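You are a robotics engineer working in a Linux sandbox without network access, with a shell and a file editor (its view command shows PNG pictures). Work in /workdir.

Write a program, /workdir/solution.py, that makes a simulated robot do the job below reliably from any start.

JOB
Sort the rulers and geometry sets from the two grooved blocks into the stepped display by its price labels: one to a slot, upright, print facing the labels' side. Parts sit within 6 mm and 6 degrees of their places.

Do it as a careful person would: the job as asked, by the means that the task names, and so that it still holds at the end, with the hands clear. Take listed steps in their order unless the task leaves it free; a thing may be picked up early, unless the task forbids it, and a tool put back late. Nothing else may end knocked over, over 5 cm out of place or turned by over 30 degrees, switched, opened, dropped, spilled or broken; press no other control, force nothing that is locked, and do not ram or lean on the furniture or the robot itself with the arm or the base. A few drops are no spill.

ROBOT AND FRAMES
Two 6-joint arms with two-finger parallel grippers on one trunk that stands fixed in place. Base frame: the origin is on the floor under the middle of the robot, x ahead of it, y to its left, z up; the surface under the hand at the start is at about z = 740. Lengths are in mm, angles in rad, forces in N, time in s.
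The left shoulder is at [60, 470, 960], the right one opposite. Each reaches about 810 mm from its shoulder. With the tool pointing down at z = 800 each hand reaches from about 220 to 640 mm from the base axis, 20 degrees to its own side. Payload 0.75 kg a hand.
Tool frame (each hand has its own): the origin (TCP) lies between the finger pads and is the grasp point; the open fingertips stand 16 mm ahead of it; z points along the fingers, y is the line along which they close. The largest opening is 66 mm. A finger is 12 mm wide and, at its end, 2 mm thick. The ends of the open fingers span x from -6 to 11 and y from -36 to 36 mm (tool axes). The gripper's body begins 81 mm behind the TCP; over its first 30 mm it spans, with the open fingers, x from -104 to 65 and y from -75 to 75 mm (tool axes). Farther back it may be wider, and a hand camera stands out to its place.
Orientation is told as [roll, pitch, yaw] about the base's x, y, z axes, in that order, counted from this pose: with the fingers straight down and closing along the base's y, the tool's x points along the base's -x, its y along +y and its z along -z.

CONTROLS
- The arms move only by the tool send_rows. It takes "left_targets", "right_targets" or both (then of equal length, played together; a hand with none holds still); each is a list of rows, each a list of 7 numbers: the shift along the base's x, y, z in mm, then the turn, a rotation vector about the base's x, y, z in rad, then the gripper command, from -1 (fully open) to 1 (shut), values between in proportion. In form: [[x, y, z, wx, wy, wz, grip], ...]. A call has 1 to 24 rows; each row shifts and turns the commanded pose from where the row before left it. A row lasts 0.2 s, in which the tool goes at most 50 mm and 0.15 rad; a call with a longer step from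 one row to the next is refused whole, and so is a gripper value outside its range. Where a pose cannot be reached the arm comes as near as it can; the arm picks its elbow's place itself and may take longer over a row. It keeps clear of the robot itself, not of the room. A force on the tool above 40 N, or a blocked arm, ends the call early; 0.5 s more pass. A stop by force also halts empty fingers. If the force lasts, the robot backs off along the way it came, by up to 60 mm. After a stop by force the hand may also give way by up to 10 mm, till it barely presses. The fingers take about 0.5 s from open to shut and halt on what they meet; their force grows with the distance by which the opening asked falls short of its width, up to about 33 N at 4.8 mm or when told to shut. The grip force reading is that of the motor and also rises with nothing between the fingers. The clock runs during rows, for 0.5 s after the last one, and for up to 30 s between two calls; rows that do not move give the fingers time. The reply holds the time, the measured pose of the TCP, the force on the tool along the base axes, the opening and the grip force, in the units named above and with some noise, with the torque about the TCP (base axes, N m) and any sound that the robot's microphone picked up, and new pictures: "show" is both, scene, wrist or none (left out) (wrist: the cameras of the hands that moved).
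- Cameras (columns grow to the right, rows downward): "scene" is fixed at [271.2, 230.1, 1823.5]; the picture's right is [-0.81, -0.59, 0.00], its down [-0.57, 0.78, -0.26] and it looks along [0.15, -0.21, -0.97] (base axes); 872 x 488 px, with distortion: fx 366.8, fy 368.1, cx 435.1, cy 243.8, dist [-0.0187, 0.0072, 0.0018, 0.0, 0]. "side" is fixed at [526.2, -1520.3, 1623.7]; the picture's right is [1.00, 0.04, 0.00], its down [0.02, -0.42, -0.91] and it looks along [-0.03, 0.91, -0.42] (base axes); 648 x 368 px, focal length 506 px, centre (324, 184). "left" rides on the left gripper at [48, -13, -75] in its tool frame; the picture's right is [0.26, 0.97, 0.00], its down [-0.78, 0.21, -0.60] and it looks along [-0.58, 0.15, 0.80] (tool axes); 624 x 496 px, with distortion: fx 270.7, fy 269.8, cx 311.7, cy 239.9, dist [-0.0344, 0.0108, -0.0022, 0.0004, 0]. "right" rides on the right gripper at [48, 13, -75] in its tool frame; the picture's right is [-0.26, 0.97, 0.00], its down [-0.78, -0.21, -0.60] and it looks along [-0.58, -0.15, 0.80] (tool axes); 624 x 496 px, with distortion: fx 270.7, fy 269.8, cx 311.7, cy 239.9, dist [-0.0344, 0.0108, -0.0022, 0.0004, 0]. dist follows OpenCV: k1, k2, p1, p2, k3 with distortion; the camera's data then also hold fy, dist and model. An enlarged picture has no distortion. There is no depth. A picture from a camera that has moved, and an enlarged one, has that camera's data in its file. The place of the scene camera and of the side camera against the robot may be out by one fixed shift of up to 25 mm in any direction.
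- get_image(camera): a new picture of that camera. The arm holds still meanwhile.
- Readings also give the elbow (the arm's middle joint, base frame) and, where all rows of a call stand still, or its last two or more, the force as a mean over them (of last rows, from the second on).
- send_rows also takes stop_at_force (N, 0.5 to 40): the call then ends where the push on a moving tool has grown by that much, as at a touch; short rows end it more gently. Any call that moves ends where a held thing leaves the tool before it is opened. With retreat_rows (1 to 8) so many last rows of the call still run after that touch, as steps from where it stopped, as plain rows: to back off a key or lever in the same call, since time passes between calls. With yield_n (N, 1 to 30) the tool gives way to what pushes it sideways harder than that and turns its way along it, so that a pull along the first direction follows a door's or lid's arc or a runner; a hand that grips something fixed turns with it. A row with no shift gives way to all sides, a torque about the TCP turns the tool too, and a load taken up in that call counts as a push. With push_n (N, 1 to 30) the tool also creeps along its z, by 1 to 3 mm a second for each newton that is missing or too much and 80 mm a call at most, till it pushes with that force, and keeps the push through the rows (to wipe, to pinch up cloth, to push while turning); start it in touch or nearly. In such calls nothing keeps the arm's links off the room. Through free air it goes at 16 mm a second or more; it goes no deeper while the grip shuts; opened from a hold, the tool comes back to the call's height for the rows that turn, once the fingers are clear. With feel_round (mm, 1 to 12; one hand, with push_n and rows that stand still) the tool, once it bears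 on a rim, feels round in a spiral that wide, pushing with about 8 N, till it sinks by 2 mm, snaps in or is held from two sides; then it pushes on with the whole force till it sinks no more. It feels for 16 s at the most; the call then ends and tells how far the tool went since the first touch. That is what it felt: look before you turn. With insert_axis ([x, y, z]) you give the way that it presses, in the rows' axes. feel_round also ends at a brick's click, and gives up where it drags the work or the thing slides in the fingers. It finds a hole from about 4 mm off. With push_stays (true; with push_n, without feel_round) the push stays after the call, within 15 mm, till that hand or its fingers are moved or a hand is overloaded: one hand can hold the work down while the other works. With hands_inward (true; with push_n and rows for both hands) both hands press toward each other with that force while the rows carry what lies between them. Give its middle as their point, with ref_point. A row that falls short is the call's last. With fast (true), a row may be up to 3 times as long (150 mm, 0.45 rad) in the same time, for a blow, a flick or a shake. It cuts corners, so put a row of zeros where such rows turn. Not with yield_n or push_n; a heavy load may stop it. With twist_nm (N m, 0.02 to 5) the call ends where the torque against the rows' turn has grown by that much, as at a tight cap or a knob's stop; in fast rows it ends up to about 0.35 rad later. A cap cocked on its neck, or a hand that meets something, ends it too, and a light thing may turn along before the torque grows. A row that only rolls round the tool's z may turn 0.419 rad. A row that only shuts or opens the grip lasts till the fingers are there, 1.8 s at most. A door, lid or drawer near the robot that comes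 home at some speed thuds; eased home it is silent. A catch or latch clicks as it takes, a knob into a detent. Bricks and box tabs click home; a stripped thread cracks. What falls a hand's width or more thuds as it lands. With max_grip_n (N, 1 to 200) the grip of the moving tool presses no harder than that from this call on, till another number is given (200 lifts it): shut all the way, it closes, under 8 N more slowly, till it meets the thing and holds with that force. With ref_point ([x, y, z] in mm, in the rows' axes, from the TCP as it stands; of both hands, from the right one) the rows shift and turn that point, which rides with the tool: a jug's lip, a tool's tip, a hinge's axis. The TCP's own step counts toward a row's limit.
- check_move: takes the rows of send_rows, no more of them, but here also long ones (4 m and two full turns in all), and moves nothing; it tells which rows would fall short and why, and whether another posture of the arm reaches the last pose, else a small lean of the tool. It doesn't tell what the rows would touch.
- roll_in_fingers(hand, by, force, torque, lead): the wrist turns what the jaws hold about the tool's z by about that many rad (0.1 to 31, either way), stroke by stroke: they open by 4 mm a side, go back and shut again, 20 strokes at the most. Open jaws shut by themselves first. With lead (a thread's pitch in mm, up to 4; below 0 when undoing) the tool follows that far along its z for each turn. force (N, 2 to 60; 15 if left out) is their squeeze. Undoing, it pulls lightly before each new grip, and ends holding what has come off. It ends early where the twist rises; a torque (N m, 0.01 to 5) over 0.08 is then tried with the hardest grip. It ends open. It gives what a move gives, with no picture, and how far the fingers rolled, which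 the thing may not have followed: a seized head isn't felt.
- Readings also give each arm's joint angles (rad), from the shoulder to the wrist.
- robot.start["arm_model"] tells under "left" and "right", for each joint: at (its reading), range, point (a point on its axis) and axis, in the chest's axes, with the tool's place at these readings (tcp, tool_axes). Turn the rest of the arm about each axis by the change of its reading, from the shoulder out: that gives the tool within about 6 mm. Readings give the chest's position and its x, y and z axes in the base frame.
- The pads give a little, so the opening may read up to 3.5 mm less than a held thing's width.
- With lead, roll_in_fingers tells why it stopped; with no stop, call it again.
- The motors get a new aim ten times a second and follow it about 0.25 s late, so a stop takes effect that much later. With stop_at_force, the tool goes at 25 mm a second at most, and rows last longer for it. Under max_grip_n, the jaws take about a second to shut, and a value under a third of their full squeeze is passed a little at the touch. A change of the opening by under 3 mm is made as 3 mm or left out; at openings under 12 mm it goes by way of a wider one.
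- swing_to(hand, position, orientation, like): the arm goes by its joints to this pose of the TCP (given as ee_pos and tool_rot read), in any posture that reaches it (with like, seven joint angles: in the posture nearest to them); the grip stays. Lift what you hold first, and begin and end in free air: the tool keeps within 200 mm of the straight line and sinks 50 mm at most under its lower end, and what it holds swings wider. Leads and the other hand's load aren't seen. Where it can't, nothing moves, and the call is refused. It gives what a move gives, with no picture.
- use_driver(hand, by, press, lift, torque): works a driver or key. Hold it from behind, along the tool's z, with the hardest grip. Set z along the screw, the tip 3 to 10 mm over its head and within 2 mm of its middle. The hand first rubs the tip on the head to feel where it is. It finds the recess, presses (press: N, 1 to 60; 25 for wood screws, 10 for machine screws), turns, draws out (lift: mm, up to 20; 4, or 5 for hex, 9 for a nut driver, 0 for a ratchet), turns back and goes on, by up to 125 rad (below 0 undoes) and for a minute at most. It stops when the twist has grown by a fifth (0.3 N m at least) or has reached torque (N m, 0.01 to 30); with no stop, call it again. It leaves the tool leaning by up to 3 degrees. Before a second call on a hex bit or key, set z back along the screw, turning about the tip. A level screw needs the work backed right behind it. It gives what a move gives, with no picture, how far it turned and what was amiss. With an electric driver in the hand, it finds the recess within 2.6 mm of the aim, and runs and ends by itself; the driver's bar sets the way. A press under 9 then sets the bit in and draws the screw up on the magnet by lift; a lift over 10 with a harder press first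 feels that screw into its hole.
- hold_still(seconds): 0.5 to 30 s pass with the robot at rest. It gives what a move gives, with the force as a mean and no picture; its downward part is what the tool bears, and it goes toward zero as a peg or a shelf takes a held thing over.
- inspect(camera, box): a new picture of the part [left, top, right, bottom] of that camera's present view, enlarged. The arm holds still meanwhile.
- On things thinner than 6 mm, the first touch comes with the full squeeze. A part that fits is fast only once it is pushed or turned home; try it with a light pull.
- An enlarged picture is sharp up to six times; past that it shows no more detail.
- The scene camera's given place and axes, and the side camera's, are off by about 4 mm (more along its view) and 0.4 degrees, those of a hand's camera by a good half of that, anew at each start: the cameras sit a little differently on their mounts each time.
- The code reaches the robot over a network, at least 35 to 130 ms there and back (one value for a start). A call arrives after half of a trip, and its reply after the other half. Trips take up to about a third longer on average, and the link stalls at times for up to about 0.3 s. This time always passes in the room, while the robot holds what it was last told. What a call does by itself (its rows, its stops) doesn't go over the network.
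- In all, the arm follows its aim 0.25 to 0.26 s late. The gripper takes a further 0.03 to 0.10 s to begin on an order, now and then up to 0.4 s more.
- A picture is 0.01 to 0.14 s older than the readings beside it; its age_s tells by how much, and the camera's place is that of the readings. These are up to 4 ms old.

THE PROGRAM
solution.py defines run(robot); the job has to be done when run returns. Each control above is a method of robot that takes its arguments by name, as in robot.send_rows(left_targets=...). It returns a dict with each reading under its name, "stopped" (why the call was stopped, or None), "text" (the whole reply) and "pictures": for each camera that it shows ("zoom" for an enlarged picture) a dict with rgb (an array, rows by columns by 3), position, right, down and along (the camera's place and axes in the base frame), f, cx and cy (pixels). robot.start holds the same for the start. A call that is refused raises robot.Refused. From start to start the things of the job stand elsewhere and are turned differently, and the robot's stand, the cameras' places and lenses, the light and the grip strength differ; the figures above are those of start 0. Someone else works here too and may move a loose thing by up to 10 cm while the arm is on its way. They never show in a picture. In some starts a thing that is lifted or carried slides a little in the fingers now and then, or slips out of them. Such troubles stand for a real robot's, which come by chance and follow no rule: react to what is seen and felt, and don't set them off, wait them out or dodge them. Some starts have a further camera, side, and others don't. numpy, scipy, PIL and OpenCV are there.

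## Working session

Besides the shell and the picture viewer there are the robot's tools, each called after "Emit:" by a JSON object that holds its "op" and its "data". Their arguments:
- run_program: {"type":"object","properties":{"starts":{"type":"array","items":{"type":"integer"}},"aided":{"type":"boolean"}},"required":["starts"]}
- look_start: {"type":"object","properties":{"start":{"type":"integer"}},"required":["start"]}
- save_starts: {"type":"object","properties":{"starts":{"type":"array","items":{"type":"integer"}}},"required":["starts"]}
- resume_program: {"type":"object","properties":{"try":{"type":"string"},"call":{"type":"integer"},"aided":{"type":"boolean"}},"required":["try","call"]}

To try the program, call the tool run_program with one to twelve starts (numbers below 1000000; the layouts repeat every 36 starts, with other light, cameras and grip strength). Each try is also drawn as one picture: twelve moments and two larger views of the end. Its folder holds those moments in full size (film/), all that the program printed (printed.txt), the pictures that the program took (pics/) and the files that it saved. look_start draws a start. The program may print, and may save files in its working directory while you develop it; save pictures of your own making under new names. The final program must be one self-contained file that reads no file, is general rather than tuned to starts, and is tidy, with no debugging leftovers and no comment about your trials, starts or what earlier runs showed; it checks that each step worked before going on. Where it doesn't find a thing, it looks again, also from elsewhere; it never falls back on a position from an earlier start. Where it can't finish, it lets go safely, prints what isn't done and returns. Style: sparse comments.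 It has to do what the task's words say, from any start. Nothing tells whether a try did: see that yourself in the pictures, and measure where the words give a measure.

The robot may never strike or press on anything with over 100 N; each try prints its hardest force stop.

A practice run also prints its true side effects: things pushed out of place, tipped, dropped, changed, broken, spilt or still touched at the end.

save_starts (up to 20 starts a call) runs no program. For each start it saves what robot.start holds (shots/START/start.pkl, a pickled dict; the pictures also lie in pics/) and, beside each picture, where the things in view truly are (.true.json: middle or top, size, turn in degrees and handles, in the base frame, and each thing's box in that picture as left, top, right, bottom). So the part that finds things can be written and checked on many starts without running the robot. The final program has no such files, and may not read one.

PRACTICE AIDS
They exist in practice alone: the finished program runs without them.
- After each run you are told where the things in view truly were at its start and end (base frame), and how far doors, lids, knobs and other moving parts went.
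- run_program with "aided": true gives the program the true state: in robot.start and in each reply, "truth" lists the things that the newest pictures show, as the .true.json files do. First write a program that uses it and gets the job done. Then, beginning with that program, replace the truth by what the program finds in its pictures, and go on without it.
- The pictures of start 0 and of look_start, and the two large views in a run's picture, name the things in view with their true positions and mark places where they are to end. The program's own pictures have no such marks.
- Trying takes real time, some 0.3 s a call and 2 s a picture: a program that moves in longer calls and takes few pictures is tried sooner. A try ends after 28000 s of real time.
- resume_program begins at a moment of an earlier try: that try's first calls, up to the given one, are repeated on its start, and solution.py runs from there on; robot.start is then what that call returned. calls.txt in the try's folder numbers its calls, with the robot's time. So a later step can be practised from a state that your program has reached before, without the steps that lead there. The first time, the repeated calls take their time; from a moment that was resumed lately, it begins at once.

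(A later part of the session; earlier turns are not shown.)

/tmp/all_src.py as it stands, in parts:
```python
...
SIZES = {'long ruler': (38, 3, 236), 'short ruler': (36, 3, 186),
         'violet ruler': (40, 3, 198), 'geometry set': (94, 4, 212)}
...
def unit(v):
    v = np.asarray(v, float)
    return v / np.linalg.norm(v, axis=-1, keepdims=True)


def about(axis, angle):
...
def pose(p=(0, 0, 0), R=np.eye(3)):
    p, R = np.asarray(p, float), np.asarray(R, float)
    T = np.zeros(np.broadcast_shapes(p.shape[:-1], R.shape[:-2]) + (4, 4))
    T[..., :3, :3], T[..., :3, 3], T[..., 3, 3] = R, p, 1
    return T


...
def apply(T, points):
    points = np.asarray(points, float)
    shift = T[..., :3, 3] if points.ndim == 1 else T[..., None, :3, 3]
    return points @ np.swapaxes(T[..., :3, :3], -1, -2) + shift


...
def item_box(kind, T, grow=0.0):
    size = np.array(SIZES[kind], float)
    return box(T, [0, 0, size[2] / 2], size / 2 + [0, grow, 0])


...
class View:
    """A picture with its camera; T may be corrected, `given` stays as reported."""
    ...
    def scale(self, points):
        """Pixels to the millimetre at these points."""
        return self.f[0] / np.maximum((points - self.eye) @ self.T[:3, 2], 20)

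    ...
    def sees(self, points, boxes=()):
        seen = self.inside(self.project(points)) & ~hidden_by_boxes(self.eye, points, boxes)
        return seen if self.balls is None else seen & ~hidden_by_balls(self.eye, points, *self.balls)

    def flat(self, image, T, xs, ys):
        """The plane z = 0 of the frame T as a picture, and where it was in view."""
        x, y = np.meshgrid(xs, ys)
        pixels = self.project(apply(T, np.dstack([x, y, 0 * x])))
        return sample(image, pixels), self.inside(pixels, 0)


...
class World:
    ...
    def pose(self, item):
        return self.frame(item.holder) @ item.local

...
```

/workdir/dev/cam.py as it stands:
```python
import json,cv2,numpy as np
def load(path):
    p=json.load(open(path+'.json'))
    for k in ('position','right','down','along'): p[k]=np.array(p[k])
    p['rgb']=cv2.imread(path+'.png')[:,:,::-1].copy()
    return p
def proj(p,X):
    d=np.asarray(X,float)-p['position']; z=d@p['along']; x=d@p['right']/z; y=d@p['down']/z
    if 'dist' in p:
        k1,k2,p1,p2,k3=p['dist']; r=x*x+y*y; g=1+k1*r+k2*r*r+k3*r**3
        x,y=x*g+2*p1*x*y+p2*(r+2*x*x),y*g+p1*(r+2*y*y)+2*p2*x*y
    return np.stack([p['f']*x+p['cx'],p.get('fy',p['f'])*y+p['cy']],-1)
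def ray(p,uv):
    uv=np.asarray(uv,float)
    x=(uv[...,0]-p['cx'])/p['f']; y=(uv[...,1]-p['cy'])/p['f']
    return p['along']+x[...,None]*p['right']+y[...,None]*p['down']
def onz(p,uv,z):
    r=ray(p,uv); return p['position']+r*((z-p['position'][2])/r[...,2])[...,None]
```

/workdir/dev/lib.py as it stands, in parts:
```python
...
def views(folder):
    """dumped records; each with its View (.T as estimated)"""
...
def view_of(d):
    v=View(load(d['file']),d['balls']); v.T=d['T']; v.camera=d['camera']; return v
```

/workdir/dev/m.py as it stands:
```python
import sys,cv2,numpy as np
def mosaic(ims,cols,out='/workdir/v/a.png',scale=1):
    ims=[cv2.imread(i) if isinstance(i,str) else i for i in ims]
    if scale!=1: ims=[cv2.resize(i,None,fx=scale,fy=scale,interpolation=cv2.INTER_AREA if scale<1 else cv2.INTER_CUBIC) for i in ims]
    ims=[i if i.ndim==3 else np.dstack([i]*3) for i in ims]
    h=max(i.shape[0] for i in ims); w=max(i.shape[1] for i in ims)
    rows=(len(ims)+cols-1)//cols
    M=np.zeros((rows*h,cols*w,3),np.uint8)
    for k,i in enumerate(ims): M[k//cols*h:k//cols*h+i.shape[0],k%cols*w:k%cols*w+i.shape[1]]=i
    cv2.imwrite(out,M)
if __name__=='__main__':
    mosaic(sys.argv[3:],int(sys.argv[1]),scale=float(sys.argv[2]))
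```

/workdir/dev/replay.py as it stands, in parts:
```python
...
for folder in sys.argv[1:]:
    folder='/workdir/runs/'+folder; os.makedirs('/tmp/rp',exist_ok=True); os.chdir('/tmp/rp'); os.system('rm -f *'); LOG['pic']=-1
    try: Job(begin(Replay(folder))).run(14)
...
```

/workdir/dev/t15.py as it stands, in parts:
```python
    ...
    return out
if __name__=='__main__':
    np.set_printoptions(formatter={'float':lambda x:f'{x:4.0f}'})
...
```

View /workdir/v/a.png

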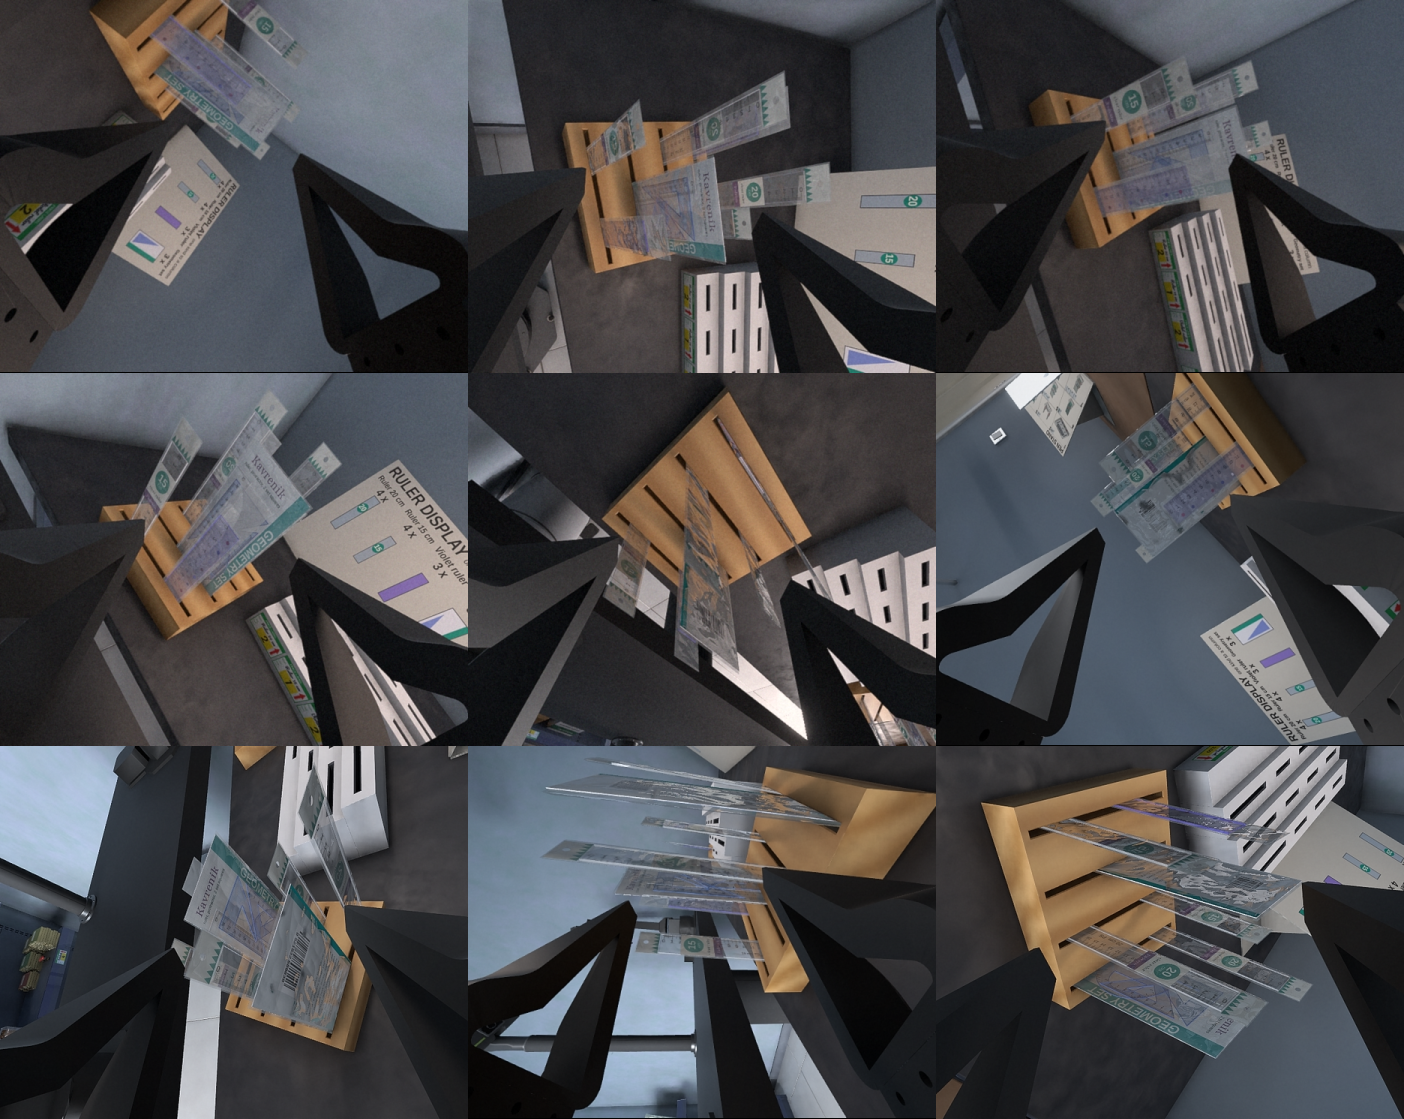

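```bash
cd /workdir/dev; cat > atlas.py <<'E'
from lib import *
def rect(v,kind,T,res=.5,pad=6):
    w,_,h=SIZES[kind]; xs=np.arange(-w/2-pad,w/2+pad+.01,res); zs=np.arange(h+pad,-pad-.01,-res)
    im,ok=v.flat(v.rgb,T@pose(R=about(0,np.pi/2)),xs,zs); return im*ok[...,None]
def candidates(folders):
    out=[]
    for f in folders:
        for d in views('/workdir/runs/'+f):
            if d['camera']=='scene' or not d['items']: continue
            v=View(dict(load(d['file']),rgb=np.zeros((496,624,3))),d['balls']); v.T=d['T']
            for k,(kind,holder,T,slot) in enumerate(d['items']):
                if holder=='display': continue
                w,_,h=SIZES[kind]; pts=apply(T,[[x*w/2,0,z*h] for x in(-.8,0,.8) for z in np.linspace(.02,.98,10)])
                keep=d['balls'][1]>2.6; v.balls=(d['balls'][0][keep],d['balls'][1][keep])
                boxes=[item_box(a,c) for j,(a,b,c,_) in enumerate(d['items']) if j!=k]+d['fixed'][8:]
                vis=v.sees(pts,boxes).mean(); s=unit(v.eye-pts.mean(0))@T[:3,1]
                out.append((vis**3*abs(s)**.7*min(v.scale(pts.mean(0)),2.5),kind,'F' if s<0 else 'B',d,T,holder))
    return sorted(out,key=lambda o:-o[0])
if __name__=='__main__':
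    C=candidates(sys.argv[2:]); ims=[]
    for kind in SIZES:
        if kind[0] not in sys.argv[1]: continue
        for side in 'FB':
            for sc,k,s,d,T,holder in [c for c in C if c[1]==kind and c[2]==side][:2 if kind[0]=='g' else 3]:
                im=rect(view_of(d),kind,T,.33)[...,::-1]; im=np.ascontiguousarray(np.clip(im*1.3,0,255).astype(np.uint8)); im=cv2.copyMakeBorder(im,760-len(im),0,0,2,0)
                cv2.putText(im,f'{side}{sc:.1f}',(2,14),0,.5,(0,255,255)); ims.append(im)
    cv2.imwrite('/workdir/v/a.png',np.hstack(ims))
E
python atlas.py lsv 013_start10 013_start13; python -c "
import cv2; print(cv2.imread('/workdir/v/a.png').shape)"; python atlas.py ls 013_start10 013_start13
```

```text
(760, 2772, 3)
```

View /workdir/v/a.png

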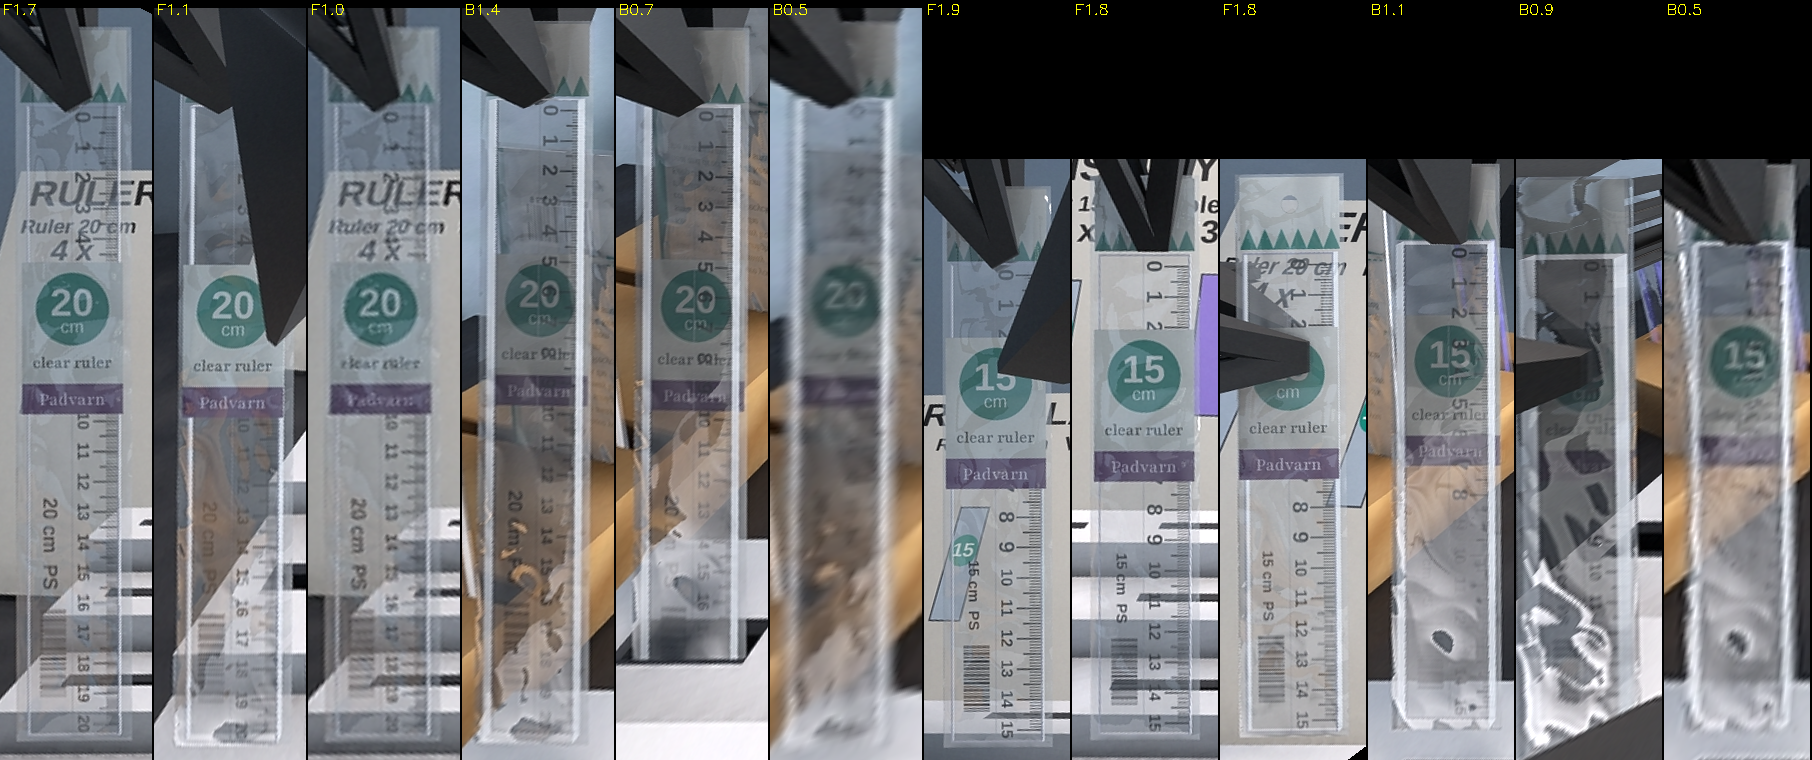

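```bash
cd /workdir; ls; ls dev; wc -l dev/*.py
```

```text
dev
lay.py
pics
runs
shots
solution.py
start0
v
__pycache__
atlas.py
base0.py
cam.py
fitblock.py
fitgeo.py
lib.py
m.py
mock.py
mock0.py
p1_geom.py
p2_vision.py
p3_motion.py
p4_world.py
p5_plan.py
p6_look.py
p7_job.py
reach.py
rec.py
replay.py
signs.pkl
stub_job.txt
t1.py
t10.py
t11.py
t12.py
t13.py
t14.py
t15.py
t16.py
t2.py
t3.py
t4.py
t5.py
t6.py
t7.py
t8.py
t9.py
    27 dev/atlas.py
    74 dev/base0.py
    18 dev/cam.py
    30 dev/fitblock.py
    78 dev/fitgeo.py
    87 dev/lib.py
    12 dev/m.py
    52 dev/mock.py
    21 dev/mock0.py
   356 dev/p1_geom.py
   334 dev/p2_vision.py
   188 dev/p3_motion.py
   130 dev/p4_world.py
   191 dev/p5_plan.py
   132 dev/p6_look.py
   148 dev/p7_job.py
    26 dev/reach.py
    19 dev/rec.py
     6 dev/replay.py
    12 dev/t1.py
    23 dev/t10.py
    14 dev/t11.py
     6 dev/t12.py
     9 dev/t13.py
    13 dev/t14.py
    33 dev/t15.py
    21 dev/t16.py
    12 dev/t2.py
    13 dev/t3.py
    12 dev/t4.py
    17 dev/t5.py
    36 dev/t6.py
     7 dev/t7.py
    26 dev/t8.py
    12 dev/t9.py
  2195 total
```

```bash
cd /workdir/dev; cat p1_geom.py
```

```text
"""Sorts rulers and geometry sets from two grooved blocks into the stepped display."""
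import copy
import itertools
from dataclasses import dataclass

import cv2
import numpy as np
from scipy.ndimage import gaussian_filter1d
from scipy.optimize import least_squares
from scipy.spatial.transform import Rotation

# ---------------------------------------------------------------- the things

TABLE = 740.0
UP = np.array([0.0, 0.0, 1.0])

# An item's frame: origin in the middle of its foot, z up, print toward -y.
SIZES = {'long ruler': (38, 3, 236), 'short ruler': (36, 3, 186),
         'violet ruler': (40, 3, 198), 'geometry set': (94, 4, 212)}

# The display's frame: origin under its middle, labels toward -y.
DISPLAY_HALF = (180.0, 84.0)
STEP_Y = (-63.0, -21.0, 21.0, 63.0)
STEP_Z = (52.0, 67.0, 82.0, 97.0)
COLUMNS = ((-140.0, 22.0, 4.0), (-64.0, 21.0, 4.0), (12.0, 23.0, 4.0), (116.0, 50.0, 4.7))
SLOTS = [(c, r) for c in range(4) for r in range(4) if r > 0 or c < 2]
SLOT_DEPTH = 36.0

BLOCK_HALF = (95.0, 100.0)
BLOCK_TOP = 45.0
GROOVE_Y = (-78.0, -26.0, 26.0, 78.0)
GROOVE_HALF = (87.0, 3.0)
GROOVE_DEPTH = 36.0
SIGN_HALF, SIGN_LEAN = 210.0, 0.29

# ---------------------------------------------------------------- poses


def unit(v):
    v = np.asarray(v, float)
    return v / np.linalg.norm(v, axis=-1, keepdims=True)


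def about(axis, angle):
    angle = np.asarray(angle, float)
    i, j = (axis + 1) % 3, (axis + 2) % 3
    R = np.zeros(angle.shape + (3, 3))
    R[..., axis, axis] = 1
    R[..., i, i] = R[..., j, j] = np.cos(angle)
    R[..., j, i] = np.sin(angle)
    R[..., i, j] = -R[..., j, i]
    return R


def turn(vector):
    return Rotation.from_rotvec(vector).as_matrix()


def turn_vector(R):
    return Rotation.from_matrix(R).as_rotvec()


def pose(p=(0, 0, 0), R=np.eye(3)):
    p, R = np.asarray(p, float), np.asarray(R, float)
    T = np.zeros(np.broadcast_shapes(p.shape[:-1], R.shape[:-2]) + (4, 4))
    T[..., :3, :3], T[..., :3, 3], T[..., 3, 3] = R, p, 1
    return T


def inverse(T):
    R = np.swapaxes(T[..., :3, :3], -1, -2)
    return pose(-(R @ T[..., :3, 3:])[..., 0], R)


def apply(T, points):
    points = np.asarray(points, float)
    shift = T[..., :3, 3] if points.ndim == 1 else T[..., None, :3, 3]
    return points @ np.swapaxes(T[..., :3, :3], -1, -2) + shift


def shifted(T, shift):
    return pose(T[..., :3, 3] + shift, T[..., :3, :3])


def nudged(T, x):
    return T @ pose(x[:3], turn(x[3:6]))


def on_table(x, y, yaw):
    return pose([x, y, TABLE], about(2, yaw))


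def yaw_of(T):
    return np.arctan2(T[1, 0], T[0, 0])


def gap(A, B):
    return np.linalg.norm(A[:3, 3] - B[:3, 3]), np.linalg.norm(turn_vector(A[:3, :3] @ B[:3, :3].T))


def between(A, B, fractions):
    f = np.asarray(fractions, float)[:, None]
    R = turn(f * turn_vector(B[:3, :3] @ A[:3, :3].T)) @ A[:3, :3]
    return pose(A[:3, 3] + f * (B[:3, 3] - A[:3, 3]), R)


def footprint(shape, T):
    a, b = DISPLAY_HALF if shape == 'display' else BLOCK_HALF
    return apply(T, [[-a, -b, 0], [a, -b, 0], [a, b, 0], [-a, b, 0]])


def slot_mouth(slot):
    return np.array([COLUMNS[slot[0]][0], STEP_Y[slot[1]], STEP_Z[slot[1]]])


# ---------------------------------------------------------------- the arms

HANDS = ('left', 'right')
SIDE = {'left': 1.0, 'right': -1.0}
OTHER = {'left': 'right', 'right': 'left'}
TOOL_DOWN = np.diag([-1.0, 1.0, -1.0])
UPPER_ARM = np.array([59.55, 0.0, 300.0])
FOREARM, HAND_LENGTH = 300.0, 199.75
# The wrist always stays bent the same way, so that each pose has one posture.
LOW = np.array([-1.75, -1.3, 0.52, -2.95, 0.25, -2.95])
HIGH = np.array([1.75, 1.18, 2.75, 2.95, 2.1, 2.95])


def shoulder(hand):
    return np.array([60.0, 470.0 * SIDE[hand], 960.0])


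def links(hand, q):
    s = -SIDE[hand]
    upper = about(2, s * q[..., 0]) @ about(1, q[..., 1])
    fore = upper @ about(1, q[..., 2])
    tool = fore @ about(2, s * q[..., 3]) @ about(1, q[..., 4]) @ about(2, s * q[..., 5])
    elbow = shoulder(hand) + upper @ UPPER_ARM
    wrist = elbow + FOREARM * fore[..., 2]
    return elbow, wrist, pose(wrist + HAND_LENGTH * tool[..., 2], tool)


def forward(hand, q):
    return links(hand, np.asarray(q, float))[2]


def posture(hand, T):
    """Joint angles for tool poses, and whether they lie within the limits."""
    s, upper = -SIDE[hand], np.linalg.norm(UPPER_ARM)
    w = T[..., :3, 3] - HAND_LENGTH * T[..., :3, 2] - shoulder(hand)
    azimuth, d = np.arctan2(w[..., 1], w[..., 0]), np.linalg.norm(w, axis=-1)
    crook = np.arctan2(UPPER_ARM[0], UPPER_ARM[2])
    bend = np.arccos(np.clip((d * d - upper ** 2 - FOREARM ** 2) / (2 * upper * FOREARM), -1, 1))
    lean = (np.arctan2(np.hypot(w[..., 0], w[..., 1]), w[..., 2]) - crook
            - np.arctan2(FOREARM * np.sin(bend), upper + FOREARM * np.cos(bend)))
    M = np.swapaxes(about(2, azimuth) @ about(1, lean + bend + crook), -1, -2) @ T[..., :3, :3]
    q = np.stack([s * azimuth, lean, bend + crook, s * np.arctan2(M[..., 1, 2], M[..., 0, 2]),
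                  np.arccos(np.clip(M[..., 2, 2], -1, 1)), s * np.arctan2(M[..., 2, 1], -M[..., 2, 0])], -1)
    return q, ((q >= LOW) & (q <= HIGH)).all(-1)


def stretch(hand, T):
    return np.linalg.norm(T[..., :3, 3] - HAND_LENGTH * T[..., :3, 2] - shoulder(hand), axis=-1)


CAMERA_MOUNT = {'left': pose([47.65, -12.6, -74.9], turn([-0.5439, -0.4184, 1.2642])),
                'right': pose([47.75, 12.6, -75.8], turn([-0.4482, -0.5824, 1.7596]))}


# ---------------------------------------------------------------- bodies, as balls (x, y, z, radius) and boxes

FINGER = np.array([[2, 0.5, 12, 4.5], [-3, 3, 2, 5], [6, 3, 2, 5], [-6, 5.5, -10, 7], [9, 5.5, -10, 7],
                   [-9, 10, -24, 9], [13, 10, -24, 9], [-13, 14, -40, 11], [1, 14, -40, 11], [15, 14, -40, 11],
                   [-15, 16, -58, 12], [0, 16, -58, 12], [14, 16, -58, 12]], float)
GRIPPER = np.array([[2, y, -88, 22] for y in (-58, -35, -12, 12, 35, 58)]
                   + [[-12, 0, -115, 28], [0, 0, -150, 34], [0, 0, -195, 38], [-50, 0, -122, 16],
                      [-95, 0, -114, 28], [-78, 0, -122, 28], [30, 0, -86, 14]], float)


def body_balls(hand):
    return np.vstack([GRIPPER, [[49, -13 * SIDE[hand], -78, 15]]])


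def hand_balls(hand, opening):
    finger = FINGER + [0, opening / 2, 0, 0]
    return np.vstack([finger, finger * [1, -1, 1, 1], body_balls(hand)])


def item_balls(kind, T):
    width, thick, height = SIZES[kind]
    x, z = np.meshgrid(np.linspace(2 - width / 2, width / 2 - 2, 2 + width // 40),
                       np.linspace(2, height - 2, 12))
    return np.c_[apply(T, np.c_[x.ravel(), np.zeros(x.size), z.ravel()]), np.full(x.size, thick / 2 + 0.5)]


def arm_balls(hand, q, carried):
    """Centres (poses x balls x 3) and radii of an arm with the balls that ride on its tool."""
    elbow, wrist, T = links(hand, np.atleast_2d(q))
    f = np.linspace(0, 0.85, 6)[:, None]
    fore = elbow[:, None] + f * (wrist - elbow)[:, None]
    upper = shoulder(hand) + f[::2] * (elbow - shoulder(hand))[:, None]
    return (np.concatenate([apply(T, carried[:, :3]), fore, upper], 1),
            np.r_[carried[:, 3], np.full(6, 38.0), np.full(3, 62.0)])


def box(T, centre, half):
    return T @ pose(centre), np.asarray(half, float)


def item_box(kind, T, grow=0.0):
    size = np.array(SIZES[kind], float)
    return box(T, [0, 0, size[2] / 2], size / 2 + [0, grow, 0])


def display_boxes(T):
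    return [box(T, [0, y, z / 2], [DISPLAY_HALF[0], 21, z / 2]) for y, z in zip(STEP_Y, STEP_Z)]


def block_box(T):
    return box(T, [0, 0, BLOCK_TOP / 2], [*BLOCK_HALF, BLOCK_TOP / 2])


def box_gaps(centres, radii, boxes):
    """Least distance from each set of balls to each box (poses x boxes)."""
    into = inverse(np.array([b[0] for b in boxes])).astype(np.float32)
    half = np.array([b[1] for b in boxes], np.float32)
    n, m = centres.shape[:2]
    flat = centres.reshape(-1, 3).astype(np.float32)
    over = [np.abs(flat @ into[:, k, :3].T + into[:, k, 3]) - half[:, k] for k in range(3)]
    d = np.sqrt(sum(np.maximum(o, 0) ** 2 for o in over))
    return (d.reshape(n, m, -1) - radii[None, :, None].astype(np.float32)).min(1)


def ball_gaps(centres, radii, others, other_radii):
    a, b = centres.astype(np.float32), others.astype(np.float32)
    square = (a * a).sum(-1)[..., None] + (b * b).sum(-1)[..., None, :] - 2 * a @ np.swapaxes(b, -1, -2)
    return (np.sqrt(np.maximum(square, 0)) - radii[:, None] - other_radii).min((-1, -2))


class Space:
    """What one arm, with its load, has to keep clear of."""

    def __init__(self, hand, carried, boxes, other=None):
        self.hand, self.carried, self.boxes, self.other = hand, carried, boxes, other

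    def clearance(self, q):
        centres, radii = arm_balls(self.hand, q, self.carried)
        clear = box_gaps(centres[:, :-3], radii[:-3], self.boxes).min(1)
        if self.other is not None:
            clear = np.minimum(clear, ball_gaps(centres, radii, *self.other) - 8)
        n = len(self.carried)
        ahead = self.carried[:, 2] > -140
        own = ball_gaps(centres[:, :n][:, ahead], radii[:n][ahead], centres[:, n:], radii[n:])
        return np.where(own < 0, own, np.minimum(clear, own + 25))

    def clearance_at(self, T):
        q, ok = posture(self.hand, T.reshape(-1, 4, 4))
        clear = np.full(len(q), -100.0)
        if ok.any():
            clear[ok] = self.clearance(q[ok])
        return clear


# ---------------------------------------------------------------- paths

LEVER = np.array([550.0, 550.0, 450.0, 300.0, 350.0, 220.0])


def joint_line(a, b, spacing):
    n = int(np.ceil(np.linalg.norm((b - a) * LEVER) / spacing)) + 1
    return np.linspace(a, b, max(n, 2))


def free_path(space, start, goal, margin, rng, tries=700):
    """Corners of a path in joint space, by two trees that grow toward each other."""
    def run(a, b):
        line = joint_line(a, b, 22)
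        blocked = np.flatnonzero(space.clearance(line[1:]) < margin)
        return (b, True) if not len(blocked) else (line[max(blocked[0] - 1, 0)], False)

    def grow(tree, target, limit):
        nodes, parents = tree
        far = np.linalg.norm((np.array(nodes) - target) * LEVER, axis=1)
        k = int(far.argmin())
        q, whole = run(nodes[k], nodes[k] + (target - nodes[k]) * min(1, limit / max(far[k], 1e-6)))
        if not whole and np.linalg.norm((q - nodes[k]) * LEVER) < 20:
            return None, False
        nodes.append(q)
        parents.append(k)
        return q, whole

    def branch(tree):
        k, out = len(tree[0]) - 1, []
        while k >= 0:
            out.append(tree[0][k])
            k = tree[1][k]
        return out

    if run(start, goal)[1]:
        return [start, goal]
    trees = [([start], [-1]), ([goal], [-1])]
    for k in range(tries):
        a, b = trees[k % 2], trees[1 - k % 2]
        near = (start, goal, (start + goal) / 2)[rng.integers(3)]
        target = np.clip(near + rng.normal(size=6) * rng.uniform(60, 450) / LEVER, LOW, HIGH)
        q, _ = grow(a, target, 450)
        if q is not None and grow(b, q, np.inf)[1]:
            path = branch(trees[0])[::-1] + branch(trees[1])[1:]
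            break
    else:
        return None
    for _ in range(30):
        if len(path) < 3:
            break
        i, j = np.sort(rng.choice(len(path) - 1, 2, replace=False))
        a = path[i] + (path[i + 1] - path[i]) * rng.choice([0, rng.random()])
        b = path[j + 1] + (path[j] - path[j + 1]) * rng.choice([0, rng.random()])
        if run(a, b)[1]:
            path = path[:i + 1] + [a, b] + path[j + 1:]
            path = [q for k, q in enumerate(path) if k == 0 or np.abs(q - path[k - 1]).max() > 1e-6]
    return path


def way_out(space, q, margin, rng):
    """Postures that lead from a tight place to one with the given margin."""
    path, clear = [q], space.clearance(q)[0]
    floor = min(clear - 1.5, 0.6 * margin)
    while clear < margin + 1 and len(path) < 60:
        T = forward(space.hand, path[-1])
        ways = unit(np.vstack([UP, -T[:3, 2], unit(rng.normal(size=(40, 3))) + 0.2 * UP]))
        steps = np.arange(1, 11) * 7.0
        poses = shifted(T, ways[:, None] * steps[:, None])
        qs, _ = posture(space.hand, poses)
        c = space.clearance_at(poses).reshape(len(ways), -1)
        c[np.abs(np.diff(qs, axis=1, prepend=np.broadcast_to(path[-1], (len(ways), 1, 6)))).max(-1) > 0.3] = -100
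        open_so_far = np.minimum.accumulate(c, axis=1) >= floor
        gain = np.where(open_so_far, np.minimum(c, margin + 2) - 0.03 * steps, -100)
        i, j = np.unravel_index(gain.argmax(), gain.shape)
        if gain[i, j] == -100 or c[i, j] < clear + 0.3:
            break
        path.extend(qs[i, :j + 1])
        clear = c[i, j]
    return path, clear


def route(space, start, goal, rng, margin=28.0):
    """Dense postures from start to goal, or None."""
    for wanted in (margin, 0.7 * margin, 0.5 * margin):
        (head, a), (tail, b) = way_out(space, start, wanted, rng), way_out(space, goal, wanted, rng)
        middle = free_path(space, head[-1], tail[-1], min(wanted, a - 0.5, b - 0.5), rng)
        if middle is not None and min(a, b) > 4:
            corners = head[:-1] + middle + tail[-2::-1]
            return np.vstack([start] + [joint_line(p, q, 8)[1:] for p, q in zip(corners, corners[1:])])
    return None
```

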